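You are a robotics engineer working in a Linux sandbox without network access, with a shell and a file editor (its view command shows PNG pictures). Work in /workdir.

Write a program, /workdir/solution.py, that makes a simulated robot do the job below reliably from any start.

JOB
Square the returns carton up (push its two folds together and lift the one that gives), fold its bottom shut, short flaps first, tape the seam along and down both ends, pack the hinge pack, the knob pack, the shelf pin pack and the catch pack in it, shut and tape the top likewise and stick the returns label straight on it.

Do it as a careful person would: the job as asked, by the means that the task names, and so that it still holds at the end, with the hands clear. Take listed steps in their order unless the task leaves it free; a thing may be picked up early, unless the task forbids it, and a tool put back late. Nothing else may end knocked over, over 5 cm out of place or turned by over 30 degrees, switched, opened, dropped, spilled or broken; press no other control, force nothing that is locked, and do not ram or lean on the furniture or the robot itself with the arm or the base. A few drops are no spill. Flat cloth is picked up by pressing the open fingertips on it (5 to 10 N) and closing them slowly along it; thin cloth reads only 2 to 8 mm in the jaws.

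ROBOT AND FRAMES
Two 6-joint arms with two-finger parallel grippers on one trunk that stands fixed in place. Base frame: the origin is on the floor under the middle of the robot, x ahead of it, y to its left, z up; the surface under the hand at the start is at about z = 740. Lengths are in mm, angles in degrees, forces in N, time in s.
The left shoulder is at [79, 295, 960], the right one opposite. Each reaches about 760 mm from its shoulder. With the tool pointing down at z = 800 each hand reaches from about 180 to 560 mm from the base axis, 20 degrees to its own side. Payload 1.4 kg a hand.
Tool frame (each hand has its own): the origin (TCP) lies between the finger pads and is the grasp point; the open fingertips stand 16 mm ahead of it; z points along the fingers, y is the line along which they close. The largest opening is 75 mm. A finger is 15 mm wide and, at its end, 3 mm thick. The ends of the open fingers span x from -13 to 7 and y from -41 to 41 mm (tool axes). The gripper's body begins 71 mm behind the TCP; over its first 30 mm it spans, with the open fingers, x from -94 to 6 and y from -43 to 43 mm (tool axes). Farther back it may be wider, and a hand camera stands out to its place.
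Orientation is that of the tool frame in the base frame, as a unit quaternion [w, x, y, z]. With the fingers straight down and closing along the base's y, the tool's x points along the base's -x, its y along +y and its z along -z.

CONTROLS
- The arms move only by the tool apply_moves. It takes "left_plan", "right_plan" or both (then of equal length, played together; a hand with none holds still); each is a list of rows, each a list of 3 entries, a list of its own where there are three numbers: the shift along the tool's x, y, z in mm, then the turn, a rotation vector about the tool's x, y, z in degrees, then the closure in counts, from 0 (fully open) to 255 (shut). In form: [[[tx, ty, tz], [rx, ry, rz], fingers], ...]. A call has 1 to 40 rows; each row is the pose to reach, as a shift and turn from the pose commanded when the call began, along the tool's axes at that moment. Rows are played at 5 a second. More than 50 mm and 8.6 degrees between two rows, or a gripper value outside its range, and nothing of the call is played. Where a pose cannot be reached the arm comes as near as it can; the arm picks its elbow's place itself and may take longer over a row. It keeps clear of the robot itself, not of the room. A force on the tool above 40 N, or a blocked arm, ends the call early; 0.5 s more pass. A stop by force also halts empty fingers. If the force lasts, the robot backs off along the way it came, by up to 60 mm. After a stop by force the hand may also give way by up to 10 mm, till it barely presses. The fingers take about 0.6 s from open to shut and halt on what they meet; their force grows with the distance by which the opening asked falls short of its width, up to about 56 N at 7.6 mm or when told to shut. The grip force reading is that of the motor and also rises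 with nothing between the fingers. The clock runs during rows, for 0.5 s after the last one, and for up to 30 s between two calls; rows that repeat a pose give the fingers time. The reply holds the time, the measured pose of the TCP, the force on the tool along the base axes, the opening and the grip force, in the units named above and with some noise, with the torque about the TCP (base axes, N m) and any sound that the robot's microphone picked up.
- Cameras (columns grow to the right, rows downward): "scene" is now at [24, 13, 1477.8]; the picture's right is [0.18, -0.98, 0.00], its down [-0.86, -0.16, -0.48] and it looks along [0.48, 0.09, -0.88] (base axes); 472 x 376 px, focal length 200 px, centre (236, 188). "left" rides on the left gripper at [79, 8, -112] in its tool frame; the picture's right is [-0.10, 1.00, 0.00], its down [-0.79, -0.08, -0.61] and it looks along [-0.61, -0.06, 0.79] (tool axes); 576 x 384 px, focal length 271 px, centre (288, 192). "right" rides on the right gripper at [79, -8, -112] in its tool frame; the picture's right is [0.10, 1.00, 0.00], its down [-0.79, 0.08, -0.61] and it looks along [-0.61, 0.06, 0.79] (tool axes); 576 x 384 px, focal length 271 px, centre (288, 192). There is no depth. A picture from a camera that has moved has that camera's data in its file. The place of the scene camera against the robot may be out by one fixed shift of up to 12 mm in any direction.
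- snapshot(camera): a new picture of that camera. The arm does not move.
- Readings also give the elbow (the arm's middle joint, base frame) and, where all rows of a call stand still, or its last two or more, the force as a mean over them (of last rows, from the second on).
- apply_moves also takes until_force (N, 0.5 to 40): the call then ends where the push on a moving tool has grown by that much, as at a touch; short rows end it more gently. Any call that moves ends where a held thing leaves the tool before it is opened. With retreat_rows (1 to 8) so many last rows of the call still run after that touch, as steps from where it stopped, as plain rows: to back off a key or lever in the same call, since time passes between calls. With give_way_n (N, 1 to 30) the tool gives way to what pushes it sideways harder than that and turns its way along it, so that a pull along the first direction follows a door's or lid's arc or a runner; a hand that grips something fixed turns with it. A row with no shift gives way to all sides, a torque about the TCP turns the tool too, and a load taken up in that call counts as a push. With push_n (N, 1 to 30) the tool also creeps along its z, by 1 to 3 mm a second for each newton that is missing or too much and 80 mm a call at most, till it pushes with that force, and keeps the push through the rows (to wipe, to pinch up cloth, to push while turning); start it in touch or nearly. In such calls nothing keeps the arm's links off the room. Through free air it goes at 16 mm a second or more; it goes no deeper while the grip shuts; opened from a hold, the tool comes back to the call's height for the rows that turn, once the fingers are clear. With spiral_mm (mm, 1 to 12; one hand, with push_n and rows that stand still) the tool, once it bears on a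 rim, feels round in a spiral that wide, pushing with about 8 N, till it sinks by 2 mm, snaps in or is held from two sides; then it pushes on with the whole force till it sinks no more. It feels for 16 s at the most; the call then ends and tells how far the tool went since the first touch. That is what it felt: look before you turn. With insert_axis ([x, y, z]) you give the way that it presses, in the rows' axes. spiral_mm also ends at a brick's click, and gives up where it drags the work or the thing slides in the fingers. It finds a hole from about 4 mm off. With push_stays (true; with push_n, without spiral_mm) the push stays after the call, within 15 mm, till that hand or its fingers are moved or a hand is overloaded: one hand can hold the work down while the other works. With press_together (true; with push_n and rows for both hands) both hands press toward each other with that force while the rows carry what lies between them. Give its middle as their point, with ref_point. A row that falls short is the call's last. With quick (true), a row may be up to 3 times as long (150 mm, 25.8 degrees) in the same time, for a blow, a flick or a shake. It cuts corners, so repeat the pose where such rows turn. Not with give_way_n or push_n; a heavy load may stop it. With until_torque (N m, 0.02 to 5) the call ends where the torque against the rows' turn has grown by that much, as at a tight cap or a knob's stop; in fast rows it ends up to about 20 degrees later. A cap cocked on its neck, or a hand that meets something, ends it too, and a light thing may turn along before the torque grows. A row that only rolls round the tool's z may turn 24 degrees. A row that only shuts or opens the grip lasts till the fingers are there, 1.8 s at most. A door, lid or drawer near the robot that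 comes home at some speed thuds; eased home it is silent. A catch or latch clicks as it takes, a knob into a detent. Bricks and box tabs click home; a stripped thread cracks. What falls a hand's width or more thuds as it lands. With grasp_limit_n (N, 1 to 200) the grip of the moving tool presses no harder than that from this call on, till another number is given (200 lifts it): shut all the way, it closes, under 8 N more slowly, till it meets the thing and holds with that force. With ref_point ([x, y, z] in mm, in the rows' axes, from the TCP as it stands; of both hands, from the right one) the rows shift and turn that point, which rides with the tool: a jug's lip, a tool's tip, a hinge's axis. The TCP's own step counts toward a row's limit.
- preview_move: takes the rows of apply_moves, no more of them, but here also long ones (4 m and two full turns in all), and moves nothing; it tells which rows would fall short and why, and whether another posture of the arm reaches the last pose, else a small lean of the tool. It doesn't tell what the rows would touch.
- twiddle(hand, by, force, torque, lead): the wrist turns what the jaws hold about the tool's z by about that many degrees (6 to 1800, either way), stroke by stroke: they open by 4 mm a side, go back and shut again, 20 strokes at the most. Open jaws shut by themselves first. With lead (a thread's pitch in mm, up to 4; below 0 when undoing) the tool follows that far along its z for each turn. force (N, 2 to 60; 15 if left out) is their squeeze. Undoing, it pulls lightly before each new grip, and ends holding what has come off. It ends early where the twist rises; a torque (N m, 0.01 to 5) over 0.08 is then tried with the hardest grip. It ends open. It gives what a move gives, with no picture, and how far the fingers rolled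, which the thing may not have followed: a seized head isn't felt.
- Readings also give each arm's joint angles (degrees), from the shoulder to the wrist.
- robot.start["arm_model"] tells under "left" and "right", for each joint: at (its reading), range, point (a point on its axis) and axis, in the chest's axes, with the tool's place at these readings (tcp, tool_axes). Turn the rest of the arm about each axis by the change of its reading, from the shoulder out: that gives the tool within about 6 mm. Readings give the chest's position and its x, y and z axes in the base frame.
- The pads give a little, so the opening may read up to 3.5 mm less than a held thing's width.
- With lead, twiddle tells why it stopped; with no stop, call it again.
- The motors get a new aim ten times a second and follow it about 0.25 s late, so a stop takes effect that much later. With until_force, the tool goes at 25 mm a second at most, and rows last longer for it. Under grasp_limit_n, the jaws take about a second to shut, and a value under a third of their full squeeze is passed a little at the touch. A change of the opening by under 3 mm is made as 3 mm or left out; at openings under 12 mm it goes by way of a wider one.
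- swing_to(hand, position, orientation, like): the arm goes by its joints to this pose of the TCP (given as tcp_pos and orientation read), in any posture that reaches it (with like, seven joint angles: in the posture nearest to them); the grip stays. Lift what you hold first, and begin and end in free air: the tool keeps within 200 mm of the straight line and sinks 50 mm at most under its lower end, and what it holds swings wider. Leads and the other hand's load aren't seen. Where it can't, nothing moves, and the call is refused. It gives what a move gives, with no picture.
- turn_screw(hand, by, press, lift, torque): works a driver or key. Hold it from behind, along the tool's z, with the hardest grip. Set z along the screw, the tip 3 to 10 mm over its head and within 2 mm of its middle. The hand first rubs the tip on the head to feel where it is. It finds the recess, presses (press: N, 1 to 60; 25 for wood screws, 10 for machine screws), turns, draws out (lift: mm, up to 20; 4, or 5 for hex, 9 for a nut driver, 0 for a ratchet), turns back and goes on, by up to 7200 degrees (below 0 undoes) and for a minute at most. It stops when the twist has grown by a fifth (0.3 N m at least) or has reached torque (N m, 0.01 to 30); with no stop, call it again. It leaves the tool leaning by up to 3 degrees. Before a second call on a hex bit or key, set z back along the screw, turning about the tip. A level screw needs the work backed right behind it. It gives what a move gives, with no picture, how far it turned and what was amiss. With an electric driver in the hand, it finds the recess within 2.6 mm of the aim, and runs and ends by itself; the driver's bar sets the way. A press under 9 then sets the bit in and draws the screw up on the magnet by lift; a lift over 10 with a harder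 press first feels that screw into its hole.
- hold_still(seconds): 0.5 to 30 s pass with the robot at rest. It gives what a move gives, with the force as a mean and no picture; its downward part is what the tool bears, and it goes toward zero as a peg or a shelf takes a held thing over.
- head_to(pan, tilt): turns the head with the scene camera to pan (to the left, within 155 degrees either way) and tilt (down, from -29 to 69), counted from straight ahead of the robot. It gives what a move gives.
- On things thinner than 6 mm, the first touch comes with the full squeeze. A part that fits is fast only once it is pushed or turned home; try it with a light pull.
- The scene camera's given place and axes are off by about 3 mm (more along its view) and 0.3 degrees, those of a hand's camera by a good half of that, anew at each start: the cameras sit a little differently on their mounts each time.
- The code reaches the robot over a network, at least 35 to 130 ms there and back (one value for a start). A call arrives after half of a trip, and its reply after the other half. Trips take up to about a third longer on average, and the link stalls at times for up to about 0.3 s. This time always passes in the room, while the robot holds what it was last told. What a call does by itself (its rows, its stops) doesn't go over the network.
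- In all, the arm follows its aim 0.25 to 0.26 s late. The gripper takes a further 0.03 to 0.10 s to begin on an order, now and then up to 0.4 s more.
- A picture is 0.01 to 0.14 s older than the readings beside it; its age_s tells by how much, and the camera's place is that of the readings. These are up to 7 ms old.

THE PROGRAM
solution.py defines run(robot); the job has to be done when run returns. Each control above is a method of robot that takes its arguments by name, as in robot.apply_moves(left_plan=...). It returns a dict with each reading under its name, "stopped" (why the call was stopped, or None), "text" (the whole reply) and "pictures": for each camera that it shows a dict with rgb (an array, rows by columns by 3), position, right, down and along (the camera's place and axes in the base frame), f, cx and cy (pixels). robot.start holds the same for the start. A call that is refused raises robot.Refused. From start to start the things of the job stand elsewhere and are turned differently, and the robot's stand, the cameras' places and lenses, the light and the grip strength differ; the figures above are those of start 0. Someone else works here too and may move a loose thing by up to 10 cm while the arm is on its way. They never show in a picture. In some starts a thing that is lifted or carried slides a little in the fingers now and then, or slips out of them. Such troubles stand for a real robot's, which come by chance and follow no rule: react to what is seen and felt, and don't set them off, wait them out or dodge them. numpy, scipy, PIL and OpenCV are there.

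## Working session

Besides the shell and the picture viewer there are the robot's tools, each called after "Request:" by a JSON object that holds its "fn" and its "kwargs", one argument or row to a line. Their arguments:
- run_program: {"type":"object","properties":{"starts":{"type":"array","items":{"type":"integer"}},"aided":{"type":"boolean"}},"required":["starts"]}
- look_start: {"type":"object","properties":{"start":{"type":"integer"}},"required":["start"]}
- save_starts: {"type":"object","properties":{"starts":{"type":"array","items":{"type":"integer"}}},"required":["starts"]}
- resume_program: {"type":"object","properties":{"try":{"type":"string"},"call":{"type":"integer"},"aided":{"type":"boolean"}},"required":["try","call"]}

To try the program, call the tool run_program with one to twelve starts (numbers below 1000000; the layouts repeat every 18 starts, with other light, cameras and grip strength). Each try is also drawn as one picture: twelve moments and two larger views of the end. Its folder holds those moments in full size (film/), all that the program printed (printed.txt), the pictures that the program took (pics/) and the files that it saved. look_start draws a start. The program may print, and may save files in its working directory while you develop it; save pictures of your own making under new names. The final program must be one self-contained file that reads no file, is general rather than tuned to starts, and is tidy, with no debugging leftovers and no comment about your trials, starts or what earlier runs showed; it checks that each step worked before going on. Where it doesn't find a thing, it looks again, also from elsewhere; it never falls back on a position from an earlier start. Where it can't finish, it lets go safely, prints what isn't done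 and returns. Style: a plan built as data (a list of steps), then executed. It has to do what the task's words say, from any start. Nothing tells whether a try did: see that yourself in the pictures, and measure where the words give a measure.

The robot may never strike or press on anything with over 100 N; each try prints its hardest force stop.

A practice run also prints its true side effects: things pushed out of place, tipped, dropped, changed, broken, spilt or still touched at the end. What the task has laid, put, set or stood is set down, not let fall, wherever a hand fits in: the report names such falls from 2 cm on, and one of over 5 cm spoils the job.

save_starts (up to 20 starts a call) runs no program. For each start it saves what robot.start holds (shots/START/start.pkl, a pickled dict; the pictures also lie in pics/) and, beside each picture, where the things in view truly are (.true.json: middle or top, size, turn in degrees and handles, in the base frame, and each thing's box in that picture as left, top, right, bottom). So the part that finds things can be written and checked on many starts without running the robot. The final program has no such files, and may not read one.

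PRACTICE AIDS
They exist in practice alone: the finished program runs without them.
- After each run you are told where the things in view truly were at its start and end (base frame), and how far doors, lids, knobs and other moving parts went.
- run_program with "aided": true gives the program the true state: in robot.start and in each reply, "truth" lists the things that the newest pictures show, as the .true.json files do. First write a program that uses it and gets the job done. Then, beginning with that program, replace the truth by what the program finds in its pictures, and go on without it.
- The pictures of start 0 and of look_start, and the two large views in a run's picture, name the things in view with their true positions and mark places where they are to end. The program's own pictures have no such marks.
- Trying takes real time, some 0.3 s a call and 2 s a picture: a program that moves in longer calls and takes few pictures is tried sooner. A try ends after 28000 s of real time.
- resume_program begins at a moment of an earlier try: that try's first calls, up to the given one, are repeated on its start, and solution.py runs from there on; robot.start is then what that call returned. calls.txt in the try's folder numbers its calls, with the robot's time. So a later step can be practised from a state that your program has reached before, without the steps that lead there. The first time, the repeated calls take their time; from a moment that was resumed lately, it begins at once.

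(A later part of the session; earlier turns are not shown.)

```bash
cd /workdir; ls; wc -l src/*; cat mk; cat dev/dg.py
```

```text
bak
dev
dr
drall
lg
mk
pics
runs
shots
sm
solution.py
src
start0
sv
v
      0 src/__pycache__
    177 src/a_geo.py
    112 src/b_arm.py
    173 src/c_rig.py
    163 src/d_things.py
    188 src/e_plan.py
    180 src/f_see.py
    172 src/g_fit.py
    219 src/h_look.py
    813 src/i_steps.py
    100 src/j_run.py
   2297 total
#!/bin/bash
# mk RUN CALL FROM TO : solution.py that resumes
cat > /workdir/solution.py <<EOF
import sys; sys.path.insert(0,'/workdir/dev')
from dg import *
def run(robot):
    g=D(robot); L,R=g.hands; g.watching=${W:-False}; g.cheat=${C:-False}
    $( [ "$1" != "-" ] && echo "g.resume('$1',$2); L,R=g.hands" )
    ${PRE}
    steps(g,$3,$4)
    ${POST}
    away(g)
EOF
# debugging layer over the tidy sources
import sys,pickle,os,time,glob,builtins,zlib
sys.path.insert(0,'/workdir/src')
import importlib
for _m in sorted(glob.glob('/workdir/src/?_*.py')): _last=importlib.import_module(os.path.basename(_m)[:-3]); globals().update({k:v for k,v in vars(_last).items() if not k.startswith('__')})
DRY=os.environ.get('DRY')
def log(*a,**k):
    with open('log.txt','a') as f: builtins.print(*a,file=f)
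if not DRY: print=_last.print=log
np.set_printoptions(precision=1,suppress=True,linewidth=220)
cv2.setNumThreads(1)
I=lambda v:' '.join('%.0f'%x for x in v)
TRUE={'carton':'returns carton','tape gun':'red tape gun','leaflet':'carton leaflet'}
TB={0:(540,-148),1:(495,-248),2:(537,-197),3:(539,-254),4:(632,-204),5:(547,-153),6:(634,-202),7:(543,-250),8:(588,-95),9:(536,-202),10:(502,-100),11:(546,-99),12:(536,-101),13:(547,-101),14:(583,-96),15:(584,-201),16:(540,-253),17:(546,-205)}
class Spy:
    def __init__(s,robot):
        s.r=robot; s.start=robot.start; s.Refused=robot.Refused; s.n=0; s.truth={}; s.fresh={}; s.note(robot.start,0)
    def note(s,r,snap):
        if not snap: s.fresh={}
        if r.get('truth') is not None and (snap or not s.truth): s.fresh.update({t['name']:t for t in r['truth']}); s.truth.update(s.fresh)
    def __getattr__(s,name):
        def f(**kw):
            r=getattr(s.r,name)(**kw)
            if name!='preview_move': s.n+=1
            if name=='snapshot' and 'heard' in r.get('text',''): print('    (between calls)',[l for l in r['text'].split('\n') if 'heard' in l])
            s.note(r,name=='snapshot'); return r
        return f
def slim(p):
    q=copy.copy(p); q.hand=None
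    for k in('edges','wide_edges','halved'): vars(q).pop(k,None)
    return q
def true_carton(T,old,gauge):
    """the carton by the truth, in the convention nearest to the old one"""
    W={k.split()[2]:t for k,t in T.items() if k.endswith('wall')}; out=[]
    for k,t in W.items():
        c,z=vec(*t['centre']),unit(vec(*t['axis'])); e=unit(vec(*t['pivot'])-c); a=180-t['now'] if k=='back' else t['now']
        if k=='back': u=e; d=rot(z,a)@u; n=np.cross(z,u); m=c-80*d-2*n
        else: d=e if k=='left' else -e; u=rot(z,-a)@d; sg=1 if k=='left' else -1; m=c+sg*110*u+sg*2*np.cross(d,z)
        out.append((m,u,z,d))
    if not out: return None
    m,x,z,d=np.mean(out,axis=0); x0,z0=x,z
    z=z*np.sign(z@old.pose.R[:,2]+1e-6); x=x*np.sign(x@old.pose.R[:,0]+1e-6)
    P=Pose(m,axes(z,np.cross(z,x))); c=old.at(gauge@P); d=d*np.sign(d@P.R[:,1]); c.lean=atan2d(d@P.R[:,0],d@P.R[:,1])
    for k,t in T.items():
        if k.endswith('flap'):
            w=k.split(); end=(1 if w[3]=='bottom' else -1)*int(np.sign(z@z0)); kind=int(w[2] in('front','back'))
            side=(1 if w[2] in('right','back') else -1)*int(np.sign(np.cross(z0,x0)@P.R[:,1]) if kind else np.sign(x0@x))
            c.angles[end,kind,side]=t['now']
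    return c
class D(Worker):
    verbose=False; mem={}; gauge=Pose(); watching=False; cheat=True; looks_=0
    def __init__(s,robot):
        super().__init__(Spy(robot)); s.t0=time.time()
    SKIP=('robot','reading','t0','mem','verbose','watching','cheat')
    def keep(s):
        if DRY: return
        s.mem[s.robot.n]=zlib.compress(pickle.dumps((s.robot.truth,{k:v for k,v in s.__dict__.items() if k not in s.SKIP})))
        with open('states.pk','ab') as f: pickle.dump((s.robot.n,s.mem[s.robot.n]),f)
    def mark(s,n):
        if DRY: return print('=',n,end=' ') if n not in('slide','stand_up','shift 55','park_gun') else print('=',n,I(s.carton.pose.p if n!='park_gun' else s.gun.pose.p),I([(s.carton if n!='park_gun' else s.gun).pose.yaw]),end=' ')
        s.keep(); print(f'== {n} at call {s.robot.n}, clock {s.reading["clock"]:.0f}, real {time.time()-s.t0:.0f}, cpu {time.process_time():.0f}')
    def act(s,*a):
        n=s.robot.n; super().act(*a)
        if s.robot.n>n or DRY: s.mark(' '.join(map(str,a)))
    def recover(s):
        if DRY: raise Failure('dry')
        super().recover(); s.mark('recovered')
    def carry_out(s,words,actions):
        print(f'STEP {[p[0] for p in PLAN+[(words,0)]].index(words)} {words} {s.robot.n}') if not DRY else 0; return super().carry_out(words,actions)
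    def look_at_flaps(s):
        if DRY: return
        b=dict(s.carton.angles); super().look_at_flaps()
        if max(abs(b[k]-s.carton.angles[k]) for k in b)>13: print('   flaps',I(list(b.values())[:4]),'->',I(list(s.carton.angles.values())[:4]))
    def resume(s,run,call):
        with open(glob.glob(f'/workdir/runs/{run}*/states.pk')[0],'rb') as f:
            while f.peek(1):
                k,v=pickle.load(f)
                if k<=call: s.mem[k]=v
        if not DRY:
            with open('states.pk','wb') as f:
                for kv in s.mem.items(): pickle.dump(kv,f)
        T,rest=pickle.loads(zlib.decompress(s.mem[max(s.mem)])); s.robot.n=call; s.robot.truth=T; s.__dict__.update(rest)
        for h in s.hands:
            if DRY: s.robot.r.set(h)
            else: h.update(s.reading)
        return s
    def play(s,rows,options):
        for hand,ws in rows.items():
            m=min(hand.arm.inverse(w.pose)[1] for w in ws)
            if m<2: print('  !! room',hand.name,round(m,1))
        try: super().play(rows,options)
        except Failure:
            for hand in rows: s.show(hand)
            print('    STOP',s.robot.n,(s.reading['stopped'] or str([l for l in s.reading['text'].split('\n') if 'reach' in l]))[:300]); s.keep(); raise
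        if s.verbose:
            for hand in rows: s.show(hand)
        known=('clock','left_','right_','chest','head pan','left joints','right joints','stopped','stops so far')
        ex=[l for l in s.reading['text'].split('\n') if l and not l.startswith(known)]
        if ex: print('    TEXT',s.robot.n,ex)
        s.keep()
    def anchor(s,hand):
        e=lambda:I(hand.nominal.forward(hand.q).p-hand.sent.p); a=e(); super().anchor(hand); print('    anchor',hand.name,a,'->',e(),hand.adrift)
    def plan(s,hand,stages,what,**o):
        poses,cost=choose(hand,stages,**o)
        if cost>LOUD:
            r=[hand.arm.inverse(p) for p in poses]
            c=[st.clearance(hand,q[None])[0] for (q,_),st in zip(r,stages)]
            print(f'  plan {hand.name[0]} {what}: cost {cost:.0f} room {I([x[1] for x in r])} clear {I(c)}')
        if cost>=1e3: raise Failure(f"the {hand.name} hand has no room to {what}")
        return poses
    def plan_grip(s,stages,what,hands=None):
        cost,hand=min(((rate(hand,stages),hand) for hand in hands or s.hands),key=lambda o:o[0].min()); i=cost.argmin()
        if cost[i]>LOUD:
            al=[((st.poses+sh)[i],st) for st in stages for sh in st.shifts]
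            r=[hand.arm.inverse(p) for p,st in al]
            c=[st.clearance(hand,q[None])[0] for (q,_),(_,st) in zip(r,al)]
            print(f'  grip {hand.name[0]} {what}: cost {cost[i]:.0f} room {I([x[1] for x in r])} clear {I(c)}')
        if cost[i]>=1e3: raise Failure(f"no hand has room to {what}")
        return hand,[st.poses[i] for st in stages]
    def travel(s,hand,pose,*a,**k):
        try: super().travel(hand,pose,*a,**k)
        except Failure as e:
            if 'no free way' in str(e):
                for nm,p in(('from',hand.aim.pose),('to',pose)):
                    q,room=hand.arm.inverse(p); b=hand.arm.outline(q,hand.tool(a[0] if a and not hand.thing else None))
                    c={t.name[:6]:int(clearance(b,t.blocks())) for t in s.things if t is not hand.thing}; c['trunk']=int(clearance(b,TRUNK)); c['other']=int(clearance(b,[],s.other(hand).outline()))
                    print('   NOWAY',nm,I(p.p),'room %.0f'%room,{k:v for k,v in c.items() if v<15})
            raise
    def show(s,hand):
        p=hand.pose(); a=hand.aim.pose
        print(f"[{s.robot.n}] {hand.name[0]} p={I(p.p)} e={I(p.p-a.p)}|{I(rotvec(p.R@a.R.T))} F={I(hand.force)} g={hand.gap:.0f}/{hand.squeeze:.0f} q={I(hand.q)}")
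    def snap(s,c,name):
        if not DRY: p=s.picture(c); cv2.imwrite(name+'.png',p.rgb[:,:,::-1]); pickle.dump(slim(p),open(name+'.pkl','wb'))
    def true(s,th,T=None):
        T=s.robot.fresh if T is None else T
        if th.name=='carton': return true_carton(T,th,s.gauge)
        t=T.get(TRUE.get(th.name,th.name))
        if t and 'centre' in t:
            tw=th.at(s.gauge@level(*t['centre'],t['yaw'])); tw.tilt=t.get('tilt')
            if th.turn==90 and tw.pose.R[:,0]@th.pose.R[:,0]<0: tw.pose=tw.pose@Pose(R=rot(Z,180))
            return tw
    def tell(s,th,tr):
        o=f'{th.name[:6]} {I(th.pose.p)} y{th.pose.yaw:.0f}'
        up=lambda c:[c.lean,*list(c.angles.values())[:4]]
        if th.name=='carton': o+=' ['+I(up(th))+']'
        if tr:
            o+=f' ERR {I(th.pose.p-tr.pose.p)}|{I(rotvec(th.pose.R@tr.pose.R.T))}'+(f' tilt{tr.tilt}' if getattr(tr,'tilt',0) else '')
            if th.name=='carton': o+=' ['+I(np.subtract(up(th),up(tr)))+']'
        return o
    def accept(s,thing,found,share,pictures):
        tr=s.true(found) if s.things and hasattr(s,'surveyed') else None
        if hasattr(s,'surveyed'):
            with open(f'look{s.robot.n}.pk','wb') as f: pickle.dump(dict(thing=thing,found=found,true=tr,pictures=[slim(p) for p in pictures[-3:]],screens=s.screens(thing),T=s.robot.fresh),f)
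            print(f'   look {s.robot.n} {"".join(p.camera[0] for p in pictures)} {share:.2f}',s.tell(found,tr),'moved',I(thing.pose.distance(found.pose)))
        if s.cheat and tr and thing.name=='carton':
            if max(found.pose.distance(tr.pose))>5 or abs(found.lean-tr.lean)>5 or share<=thing.sure: print('      (truth used)'); found=tr; share=1
        return super().accept(thing,found,share,pictures)
    def survey(s):
        if DRY:
            T=s.robot.truth; s.carton.turn=60; s.things=[s.table,s.carton,s.leaflet,s.feeder,s.gun,*s.packs.values()]; s.table.pose=level(*TB[s.robot.r.n],740,0)
            for th in s.things[1:]:
                t=T[TRUE.get(th.name,th.name)]; th.pose=level(*t['centre'],t['yaw'])
            s.carton.pose=s.carton.pose@Pose((80,0,4.5),rot(X,90)); s.aside(); return
        super().survey(); s.surveyed=True
        E=[(th.pose.p,tr.pose.p) for th in s.things[3:] for tr in [s.true(th,s.robot.truth)] if tr]
        if E:
            a,b=np.array(E).transpose(1,0,2); w=np.array([1,3,.5,.5,.5,.5])[:len(a)]; ca,cb=w@a/w.sum(),w@b/w.sum(); da,db=(a-ca)[:,:2],(b-cb)[:,:2]
            yaw=atan2d(w@(db[:,0]*da[:,1]-db[:,1]*da[:,0]),w@(da*db).sum(1)); s.gauge=Pose(ca*(1,1,0),rot(Z,yaw))@Pose(-cb*(1,1,0))
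            print('  gauge',I((ca-cb)),'%.1f'%yaw,'errs',' '.join('%.0f'%norm(th.pose.p-tr.pose.p) for th in s.things[1:] for tr in [s.true(th,s.robot.truth)] if tr))
    def look(s,thing): return Pose() if DRY else super().look(thing)
    def bare_of_tape(s):
        if not DRY: return super().bare_of_tape()
        for out,h in ((-X,s.left),(X,s.right)): s.peek(s.carton.pose@(114*out+32*Z),-s.carton.pose.R@(out+.8*Z),(200,250,300),[h])
        return []
    def picture(s,*a): return None if DRY else super().picture(*a)
    def label_at(s,p): return False if DRY else super().label_at(p)
    def inspect_label(s): return DRY or super().inspect_label()
    def glance(s,thing): return True if DRY else super().glance(thing)
    def check_grip(s,hand):
        if DRY: return 0,0
        r=super().check_grip(hand); print('      slip',I(r),'gap %.1f/%.0f'%(hand.gap,hand.squeeze)); return r
    def watch(s,tag):
        if DRY: return
        if not s.watching: return print('   ##',tag,'F',I(s.left.force),'|',I(s.right.force)) if str(tag).startswith(('floor','miss','label')) else where(s,tag) if tag in('first','top','tilted','last') and s.robot.start.get('truth') else 0
        s.robot.snapshot(camera='scene'); c=s.true(s.carton)
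        print('   ##',s.robot.n,tag,c and s.tell(c,None),c and 'z '+I(c.pose.R[:,2]*100),'F',I(s.left.force),'|',I(s.right.force))
    def pick(s,hand,thing,pose):
        if DRY: s.robot.r.width[hand.name]=thing.width-2
        r=super().pick(hand,thing,pose)
        if DRY: s.robot.r.width[hand.name]=0
        return r
if DRY: _last.ATTEMPTS=1
LOUD=int(os.environ.get('LOUD',30))
def away(g):
    if not DRY: g.snap('scene','end')
    g.robot.head_to(pan=150,tilt=-20)
def steps(g,a=0,b=99):
    try: left=g.work(PLAN[a:b])
    except Exception: import traceback; print(traceback.format_exc()[-900:]); left=[('crash',0)]
    print('END',g.robot.n,'%.0f'%g.reading['clock'],'NOT DONE '+left[0][0] if left else 'done')
def where(g,tag=''):
    g.robot.snapshot(camera='scene'); h=g.right; t=g.robot.fresh.get('red tape gun'); c=g.true(g.carton,g.robot.truth) or g.carton
    F=h.pose()@h.grip.inv(); o=''
    if t and t.get('handles'):
        m,hd=g.gauge@vec(*t['centre']),g.gauge@vec(*t['handles'][0]); a,b=unit(F.R@vec(-93,-18.5,0)),unit(hd-m)
        R=rot(np.cross(a,b)+1e-9,np.degrees(np.arccos(min(1,a@b))))@F.R; G=c.pose.inv()@Pose(m,R); o=f'true {I(G@Gun.ROLLER)} t{atan2d(G.R[2,1],G.R[0,1]):.0f}'
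    G=g.carton.pose.inv()@F; A=g.carton.pose.inv()@h.aim.pose@h.grip.inv()
    print('  ',g.robot.n,tag,o,'| fk',I(G@Gun.ROLLER),'t%.0f'%atan2d(G.R[2,1],G.R[0,1]),'| aim',I(A@Gun.ROLLER),'F',I(c.pose.R.T@h.force),'c',I(g.carton.pose.inv()@c.pose.p))
def ends(g,tag,which='L'):
    c=g.carton.pose
    for nm,t,w,h in (("T",(0,0,55),-Z,g.left),("R",(114,0,20),c.R@vec(-1,0,-.8),g.right),("L",(-114,0,20),c.R@vec(1,0,-.8),g.left)):
        if nm in which: p=g.peek(c@t,w,(200,250,300),[h]); cv2.imwrite(tag+nm+".png",p.rgb[:,:,::-1]); pickle.dump((slim(p),g.carton),open(tag+nm+".pkl","wb"))wc: src/__pycache__: Is a directory
```

```bash
cd /workdir; cat src/a_geo.py src/b_arm.py src/c_rig.py
```

```text
import contextlib
import copy
import functools
import itertools
import math
import re

import cv2
import numpy as np
from scipy import ndimage, optimize, spatial
from scipy.spatial.transform import Rotation

X, Y, Z = np.eye(3)
HANDS = ("left", "right")


class Failure(Exception):
    """A step did not work."""


class Moved(Failure):
    """A thing is not where the step was planned for."""


# ---------------------------------------------------------------- geometry

def vec(*a):
    return np.array(a, float)


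def norm(v):
    return np.linalg.norm(v, axis=-1)


def unit(v):
    v = np.asarray(v, float)
    return v / norm(v)[..., None]


def sind(a):
    return np.sin(np.radians(a))


def cosd(a):
    return np.cos(np.radians(a))


def atan2d(y, x):
    return np.degrees(np.arctan2(y, x))


def wrap(a, period=360.0):
    return (a + period / 2) % period - period / 2


def heading(v):
    return atan2d(v[..., 1], v[..., 0])


def line(a, b, count):
    return np.linspace(np.array(a, float), np.array(b, float), count)


def grid(*ranges):
    """All combinations of the values, as one array for each range."""
    return np.array(list(itertools.product(*ranges)), float).T


def rot(axis, deg):
    x, y, z = unit(axis)
    k = np.array([[0, -z, y], [z, 0, -x], [-y, x, 0]])
    a = np.radians(np.asarray(deg, float))[..., None, None]
    return np.eye(3) + np.sin(a) * k + (1 - np.cos(a)) * (k @ k)


def spin(R, v):
    return (R @ np.asarray(v, float)[..., None])[..., 0]


def rotvec(R):
    return np.degrees(Rotation.from_matrix(R).as_rotvec())


def from_rotvec(v):
    return Rotation.from_rotvec(np.radians(v)).as_matrix()


def axes(z, y):
    """The frame with this z axis whose y axis is nearest to y."""
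    z = unit(z)
    x = unit(np.cross(y, z))
    return np.stack(np.broadcast_arrays(x, np.cross(z, x), z), axis=-1)


class Pose:
    """A rigid placement, or an array of them."""

    def __init__(self, p=(0, 0, 0), R=np.eye(3)):
        self.p, self.R = np.array(p, float), np.array(R, float)

    def __matmul__(self, other):
        if isinstance(other, Pose):
            return Pose(self @ other.p, self.R @ other.R)
        if self.R.ndim == 2:
            return np.asarray(other, float) @ self.R.T + self.p
        return spin(self.R, other) + self.p

    def __add__(self, shift):
        return Pose(self.p + shift, self.R)

    def __sub__(self, shift):
        return Pose(self.p - shift, self.R)

    def __getitem__(self, index):
        shape = np.broadcast_shapes(self.p.shape[:-1], self.R.shape[:-2])
        return Pose(np.broadcast_to(self.p, shape + (3,))[index], np.broadcast_to(self.R, shape + (3, 3))[index])

    @property
    def yaw(self):
        return heading(self.R[..., 0])

    def inv(self):
        back = np.swapaxes(self.R, -1, -2)
        return Pose(-spin(back, self.p), back)

    def turned(self, axis, deg, about):
        R = rot(axis, deg)
        return Pose(about + spin(R, self.p - about), R @ self.R)

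    def toward(self, other, part, point=(0, 0, 0)):
        """Part of the way to the other pose; the given point of the frame goes straight."""
        R = self.R @ from_rotvec(rotvec(self.R.T @ other.R) * part)
        return placed(point, (self @ point) * (1 - part) + (other @ point) * part, R)

    def distance(self, other):
        return norm(self.p - other.p), norm(rotvec(self.R.T @ other.R))


def placed(point, where, R):
    """The pose with orientation R that has its own point at where."""
    return Pose(np.asarray(where, float) - spin(R, point), R)


def level(x, y, z, yaw):
    return Pose(np.stack(np.broadcast_arrays(x, y, z), axis=-1), rot(Z, yaw))


def dots(points):
    """The points as balls without a radius."""
    return np.concatenate([points, 0 * points[..., :1]], axis=-1)


def carried(pose, balls):
    """Balls (x, y, z, radius) that are given in the frame of the pose, or of each of many."""
    points = balls[:, :3] @ np.swapaxes(pose.R, -1, -2) + pose.p[..., None, :]
    return np.concatenate([points, np.broadcast_to(balls[:, 3:], points.shape[:-1] + (1,))], axis=-1)


class Block:
    """An oriented box. With more than four sides it looks like the cylinder along z that fits in it."""

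    def __init__(self, pose, size, sides=4):
        self.pose, self.half, self.sides = pose, np.array(size, float) / 2, sides

    def at(self, frame):
        return Block(frame @ self.pose, 2 * self.half, self.sides)

    def gaps(self, balls):
        d = np.abs(self.pose.inv() @ balls[..., :3]) - self.half
        return norm(np.maximum(d, 0)) + np.minimum(d.max(axis=-1), 0) - balls[..., 3]

    def balls(self, spacing=25.0):
        """Points that fill the box, in the frame that its pose is given in."""
        return dots(self.pose @ grid(*[np.linspace(-h, h, 1 + math.ceil(2 * h / spacing)) for h in self.half]).T)


DOWN = axes(-Z, Y)
from a_geo import *


# ---------------------------------------------------------------- the arms

TIP = vec(-1, 0, 16)


def finger_outline():
    """Points on the edges of one finger, whose pad lies in the plane y = 0."""
    levels = [(16, -8, 7, 3), (0, -25, 8, 7), (-20, -45, 9, 14), (-35, -66, 10, 22), (-48, -95, 10, 30),
              (-66, -95, 10, 30)]
    points = []
    for a, b in zip(levels, levels[1:]):
        for z, back, front, thick in line(a, b, 3)[:2]:
            for x in np.linspace(back, front, 2 + int((front - back) / 30)):
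                points += [(x, 0, z, 0), (x, thick, z, 0)]
    return np.array(points)


FINGER = finger_outline()
GRIPPER = np.array([(x, y, -78, 8) for x in np.linspace(-86, -2, 5) for y in np.linspace(-37, 37, 4)]
                   + [(-44, 0, z, 30) for z in (-105, -125, -145, -166)] + [(-82, 0, -98, 14)]
                   + [(x, 0, -123, 5) for x in (0, 15, 30, 45, 60)], float)


class Arm:
    """Closed-form kinematics of one arm. Joint angles are in degrees; arrays of postures are allowed."""
    LOW = vec(-148, -88, 2, -88, 2, -118)
    HIGH = vec(173, 118, 175, 88, 178, 118)
    HUB, UPPER, FORE, CRANK, WRIST = 19.9, 264.1, 252.3, 13.82, 74.0
    TOOL = vec(43.95, 0, 166.3)
    # Degrees for each N m: how far the motors give, and how far the links bend beyond the motors' readings.
    GIVE, FLEX = vec(0.29, 0.16, 0.2, 2.9, 3.8, 4.8), vec(0.05, 0.04, 0.07, 0.5, 0.8, 0.8)

    def __init__(self, hand):
        self.side = 1 if hand == "right" else -1
        self.base = Pose((60, -300 * self.side, 959.6))

    def joints(self, q):
        """Shoulder, elbow, wrist pitch joint and wrist centre."""
        out = rot(Z, self.side * q[..., 0])[..., 0]
        pitch = np.cumsum(q[..., 1:4], axis=-1) - (0, self.CRANK, 0)
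        points = [out * self.HUB]
        for k, length in enumerate((self.UPPER, self.FORE, self.WRIST)):
            points.append(points[-1] + length * (out * sind(pitch[..., k, None]) + Z * cosd(pitch[..., k, None])))
        return [self.base @ point for point in points]

    def forward(self, q):
        s = self.side
        R = (self.base.R @ rot(Z, s * q[..., 0]) @ rot(Y, q[..., 1:4].sum(-1) - 180) @ rot(X, s * (90 - q[..., 4]))
             @ DOWN @ rot(Z, s * q[..., 5]))
        return Pose(self.joints(q)[3] + R @ self.TOOL, R)

    def inverse(self, pose):
        """Joint angles for the pose, and the degrees left to the nearest joint stop."""
        s, pose = self.side, self.base.inv() @ pose
        w = pose.p - pose.R @ self.TOOL
        swing = heading(w)
        R = rot(Z, -swing) @ pose.R
        yaw = np.degrees(np.arcsin(np.clip(R[..., 1, 2], -1, 1)))
        pitch = atan2d(R[..., 0, 2], R[..., 2, 2]) % 360
        r = norm(w[..., :2]) - self.HUB - self.WRIST * sind(pitch)
        z = w[..., 2] - self.WRIST * cosd(pitch)
        c = (r * r + z * z - self.UPPER ** 2 - self.FORE ** 2) / (2 * self.UPPER * self.FORE)
        bend = np.degrees(np.arccos(np.clip(c, -1, 1)))
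        upper = atan2d(r, z) - atan2d(self.FORE * sind(bend), self.UPPER + self.FORE * cosd(bend))
        elbow = bend + self.CRANK
        q = np.stack([s * swing, upper, elbow, pitch - upper - elbow, 90 - s * yaw,
                      s * atan2d(R[..., 1, 0], R[..., 1, 1])], axis=-1)
        return q, self.room(q) - 200 * np.maximum(0, c - 1)

    def room(self, q):
        return np.minimum(np.minimum(q - self.LOW, self.HIGH - q).min(axis=-1), q[..., 2] - self.CRANK - 15)

    def torques(self, q, points, forces):
        """The torque about each joint (columns) of each force at its point (rows)."""
        s = self.side
        shoulder, elbow, wrist, centre = self.joints(q)
        swing = rot(Z, s * q[0])
        nod = swing @ rot(Y, q[1:4].sum() - 180)
        turns = np.array([s * Z, *[swing @ Y] * 3, -s * nod @ X, -s * nod @ rot(X, s * (90 - q[4])) @ Z])
        levers = np.array(points)[:, None] - (self.base.p, shoulder, elbow, wrist, centre, centre)
        return (np.cross(levers, np.array(forces)[:, None]) * turns).sum(axis=-1) / 1000

    def sag(self, q):
        """How far the links bend under their own weight."""
        points = *self.joints(q)[1:], self.forward(q) @ (-37, 0, -111)
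        borne = np.arange(6) < vec(2, 3, 4, 6)[:, None]
        return self.FLEX * (self.torques(q, points, np.outer((-12, -9, -4, -9), Z)) * borne).sum(axis=0)

    def tool_outline(self, gap):
        finger = FINGER + (0, gap / 2, 0, 0)
        return np.vstack([finger, finger * (1, -1, 1, 1), GRIPPER, [(82, -8 * self.side, -120, 17)]])

    def parts(self, q, gap):
        """The arm and its fingers, as sets of balls whose hulls cover them."""
        finger = FINGER + (0, gap / 2, 0, 0)
        rack = np.array([(x, y, -56, 2) for x in (-90, 12) for y in (-gap / 2 - 33, gap / 2 + 33)])
        parts = [finger, finger * (1, -1, 1, 1), rack, *np.split(self.tool_outline(gap)[2 * len(finger):], (20, 25))]
        return [carried(self.forward(q), part) for part in parts] + np.split(self.outline(q, finger[:0]), (4, 11))

    def outline(self, q, tool):
        """Balls that cover the arm's links, after those that ride with the tool."""
        shoulder, elbow, wrist, centre = self.joints(q)
        back = np.cross(rot(Z, self.side * q[..., 0])[..., 1], centre - wrist) / -self.WRIST
        points = np.concatenate([line(shoulder, elbow, 6)[2:], line(elbow, wrist, 8)[1:],
                                 line(wrist + 30 * back, centre + 65 * back, 3), [centre + 35 * back]])
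        points = np.moveaxis(points, 0, -2)
        radii = np.broadcast_to(np.r_[[45] * 4, np.linspace(72, 45, 7), [34] * 3, 30], points.shape[:-1])
        links = np.concatenate([points, radii[..., None]], axis=-1)
        return np.concatenate([carried(self.forward(q), tool), links], axis=-2)
from b_arm import *


# ---------------------------------------------------------------- moving the hands

class Way:
    """A waypoint: tool pose, finger gap, and a force to exert at a point of the tool."""

    def __init__(self, pose=None, gap=None, push=(0, 0, 0), at=(0, 0, 0)):
        self.pose, self.gap = pose, gap
        self.push, self.at = np.array(push, float), np.array(at, float)

    def within(self, frame):
        return Way(frame @ self.pose, self.gap, frame.R @ self.push, self.at)


class Hand:
    """One arm's readings and command, and what it holds. arm is the true one, nominal is what the readings assume."""
    adrift = False

    def __init__(self, name, reading):
        self.name = name
        self.arm, self.nominal = Arm(name), Arm(name)
        self.arm.base = self.nominal.base.turned(Y, -0.9, vec(0, 0, 960)) - 1.2 * Z
        self.offset = np.zeros(6)
        self.let_go()
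        self.update(reading)
        self.sent = self.nominal.forward(self.q)
        self.aim = Way(self.sent, self.gap)
        self.aim.pose = self.pose()

    def hold(self, thing, grip):
        """Notes that the thing rides with the tool, whose pose in the thing's frame is grip."""
        self.thing, self.grip, self.held = thing, grip, thing.at(grip.inv()).balls()
        self.weight, self.weight_at = thing.weight, grip.inv() @ thing.balance

    def let_go(self):
        self.thing, self.held, self.weight, self.weight_at = None, np.zeros((0, 4)), 0.0, np.zeros(3)

    def update(self, reading):
        self.q = np.delete(np.array(reading[self.name + "_joint angles"], float), 2)
        self.gap = reading[self.name + "_finger_gap"]
        self.squeeze = reading[self.name + "_finger_force"]
        self.force = np.array(reading[self.name + "_contact_force"], float)

    def load(self, q, way):
        """The joint torques that it takes to carry the held thing and to push as the waypoint says."""
        return self.arm.torques(q, way.pose @ (way.at, self.weight_at), (way.push, Z * self.weight)).sum(axis=0)

    def posture(self):
        """The links' true angles."""
        q = self.q + self.offset
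        return q + self.arm.sag(q) - Arm.FLEX * self.load(q, self.aim)

    def pose(self):
        return self.arm.forward(self.posture())

    def tool(self, gap=None, touching=False):
        """Balls round the tool and its load. For work by touch, the fingertips may come closer."""
        balls = self.arm.tool_outline(self.gap if gap is None else gap)
        if touching:
            balls[:, 3] -= np.maximum(0, 16 - 0.3 * (TIP[2] - balls[:, 2]))
        return np.vstack([balls, self.held])

    def outline(self, pose=None, gap=None):
        q = self.posture() if pose is None else self.arm.inverse(pose)[0]
        return self.arm.outline(q, self.tool(gap))

    def command(self, way):
        """The pose that the motors have to aim at for the waypoint, with the push and the load's sag."""
        q = self.arm.inverse(way.pose)[0]
        aim = q - self.offset - self.arm.sag(q) + (Arm.GIVE + Arm.FLEX) * self.load(q, way)
        return self.nominal.forward(np.clip(aim, Arm.LOW + 0.5, Arm.HIGH - 0.5))


class Rig:
    """Moves the hands through true poses, allowing for joint offsets and soft joints."""

    def __init__(self, robot):
        self.robot = robot
        self.reading = robot.start
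        self.left, self.right = self.hands = [Hand(name, robot.start) for name in HANDS]
        self.lenses = {camera: np.zeros(6) for camera in HANDS + ("scene",)}
        self.tints = {camera: np.zeros(3) for camera in self.lenses}

    def take(self, reading):
        self.reading = reading
        for hand in self.hands:
            hand.update(reading)
            if hand.thing:
                hand.thing.pose = hand.pose() @ hand.grip.inv()
        return reading

    def other(self, hand):
        return self.right if hand is self.left else self.left

    def go(self, hand, *ways, **options):
        self.move({hand: ways}, **options)

    def move(self, paths, step=30.0, turn=7.0, rest=0, **options):
        """Plays one list of waypoints for each hand given, all equally long."""
        last = {hand: hand.aim for hand in paths}
        rows = {hand: [] for hand in paths}
        for stage in zip(*paths.values()):
            goal, count = {}, 1
            for hand, way in zip(paths, stage):
                a, way = last[hand], way if isinstance(way, Way) else Way(way)
                at = way.at if way.at.any() or not a.push.any() else a.at
                goal[hand] = b = Way(a.pose if way.pose is None else way.pose,
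                                     a.gap if way.gap is None else way.gap, way.push, at)
                shift, angle = a.pose.distance(b.pose)
                shift = max(shift, norm(a.pose @ at - b.pose @ at)) + 2.5 * norm(b.push - a.push)
                count = max(count, math.ceil(shift / step - 1e-6), math.ceil(angle / turn - 1e-6))
            for hand in paths:
                a, b = last[hand], goal[hand]
                rows[hand] += [Way(a.pose.toward(b.pose, part, b.at), b.gap, a.push + (b.push - a.push) * part, b.at)
                               for part in np.arange(1, count + 1) / count]
            last = goal
        self.play({hand: ways + ways[-1:] * rest for hand, ways in rows.items()}, options)

    def play(self, rows, options):
        queue, before = [], {hand: hand.sent for hand in rows}
        for ways in zip(*rows.values()):
            poses = {hand: hand.command(way) for hand, way in zip(rows, ways)}
            sizes = [before[hand].distance(poses[hand]) for hand in rows]
            count = max(1, max(math.ceil(max(shift / 48, angle / 8.3)) for shift, angle in sizes))
            queue += [{hand: (before[hand].toward(poses[hand], k / count), way) for hand, way in zip(rows, ways)}
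                      for k in range(1, count + 1)]
            before = poses
        while queue:
            count = 1
            while count < min(40, len(queue)) and all(
                    hand.sent.distance(queue[count][hand][0])[1] < 160 for hand in rows):
                count += 1
            part, queue = queue[:count], queue[count:]
            plans = {}
            for hand in rows:
                steps = [(hand.sent.inv() @ row[hand][0], row[hand][1].gap) for row in part]
                plans[hand.name + "_plan"] = [[pose.p.tolist(), rotvec(pose.R).tolist(), 255 * max(0, 1 - gap / 75)]
                                              for pose, gap in steps]
            self.take(self.robot.apply_moves(**plans, **options))
            short = re.search(r"out of reach.*?row (\d+).*?short by ([\d.]+) mm and ([\d.]+)", self.reading["text"])
            if self.reading["stopped"] or short:
                self.halted(part)
                if self.reading["stopped"] or max(float(short[2]), float(short[3])) > 8:
                    raise Failure("a move was cut short: " + (self.reading["stopped"] or "out of reach"))
                return self.play({hand: [row[hand][1] for row in part[int(short[1]):] + queue] for hand in rows}, options)
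            for hand in rows:
                hand.sent, hand.aim = part[-1][hand]

    def halted(self, rows):
        """After a stop the command is the measured pose, or lies on the path as far as the tool got."""
        text = self.reading["stopped"] or re.search(".*out of reach.*", self.reading["text"])[0]
        found = re.search(r"row (\d+)", text)
        rows = rows[:int(found.group(1))] if found else rows
        for hand in rows[0]:
            now = hand.nominal.forward(hand.q)
            path = [(hand.sent, hand.aim)] + [row[hand] for row in rows]
            tries = [(a[0].toward(b[0], part), a[1], b[1], part)
                     for a, b in list(zip(path, path[1:]))[-6:] for part in np.linspace(0, 1, 11)]
            sent, a, b, part = min(tries, key=lambda t: np.dot(t[0].distance(now), (1, 2)))
            hand.sent, hand.aim = sent, Way(a.pose.toward(b.pose, part), b.gap, b.push, b.at)
            if "now the measured" in text or f"{hand.name} hand out of reach" in text:
                hand.sent, hand.aim = now, Way(hand.pose(), b.gap)
            hand.adrift = True

    def anchor(self, hand):
        """Gives the hand's command anew, as a place, since a halt leaves it known only roughly."""
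        with contextlib.suppress(self.robot.Refused):
            self.take(self.robot.swing_to(hand=hand.name, position=hand.sent.p.tolist(),
                                          orientation=np.roll(Rotation.from_matrix(hand.sent.R).as_quat(), 1).tolist(),
                                          like=list(self.reading[hand.name + "_joint angles"])))
            hand.adrift = False
```

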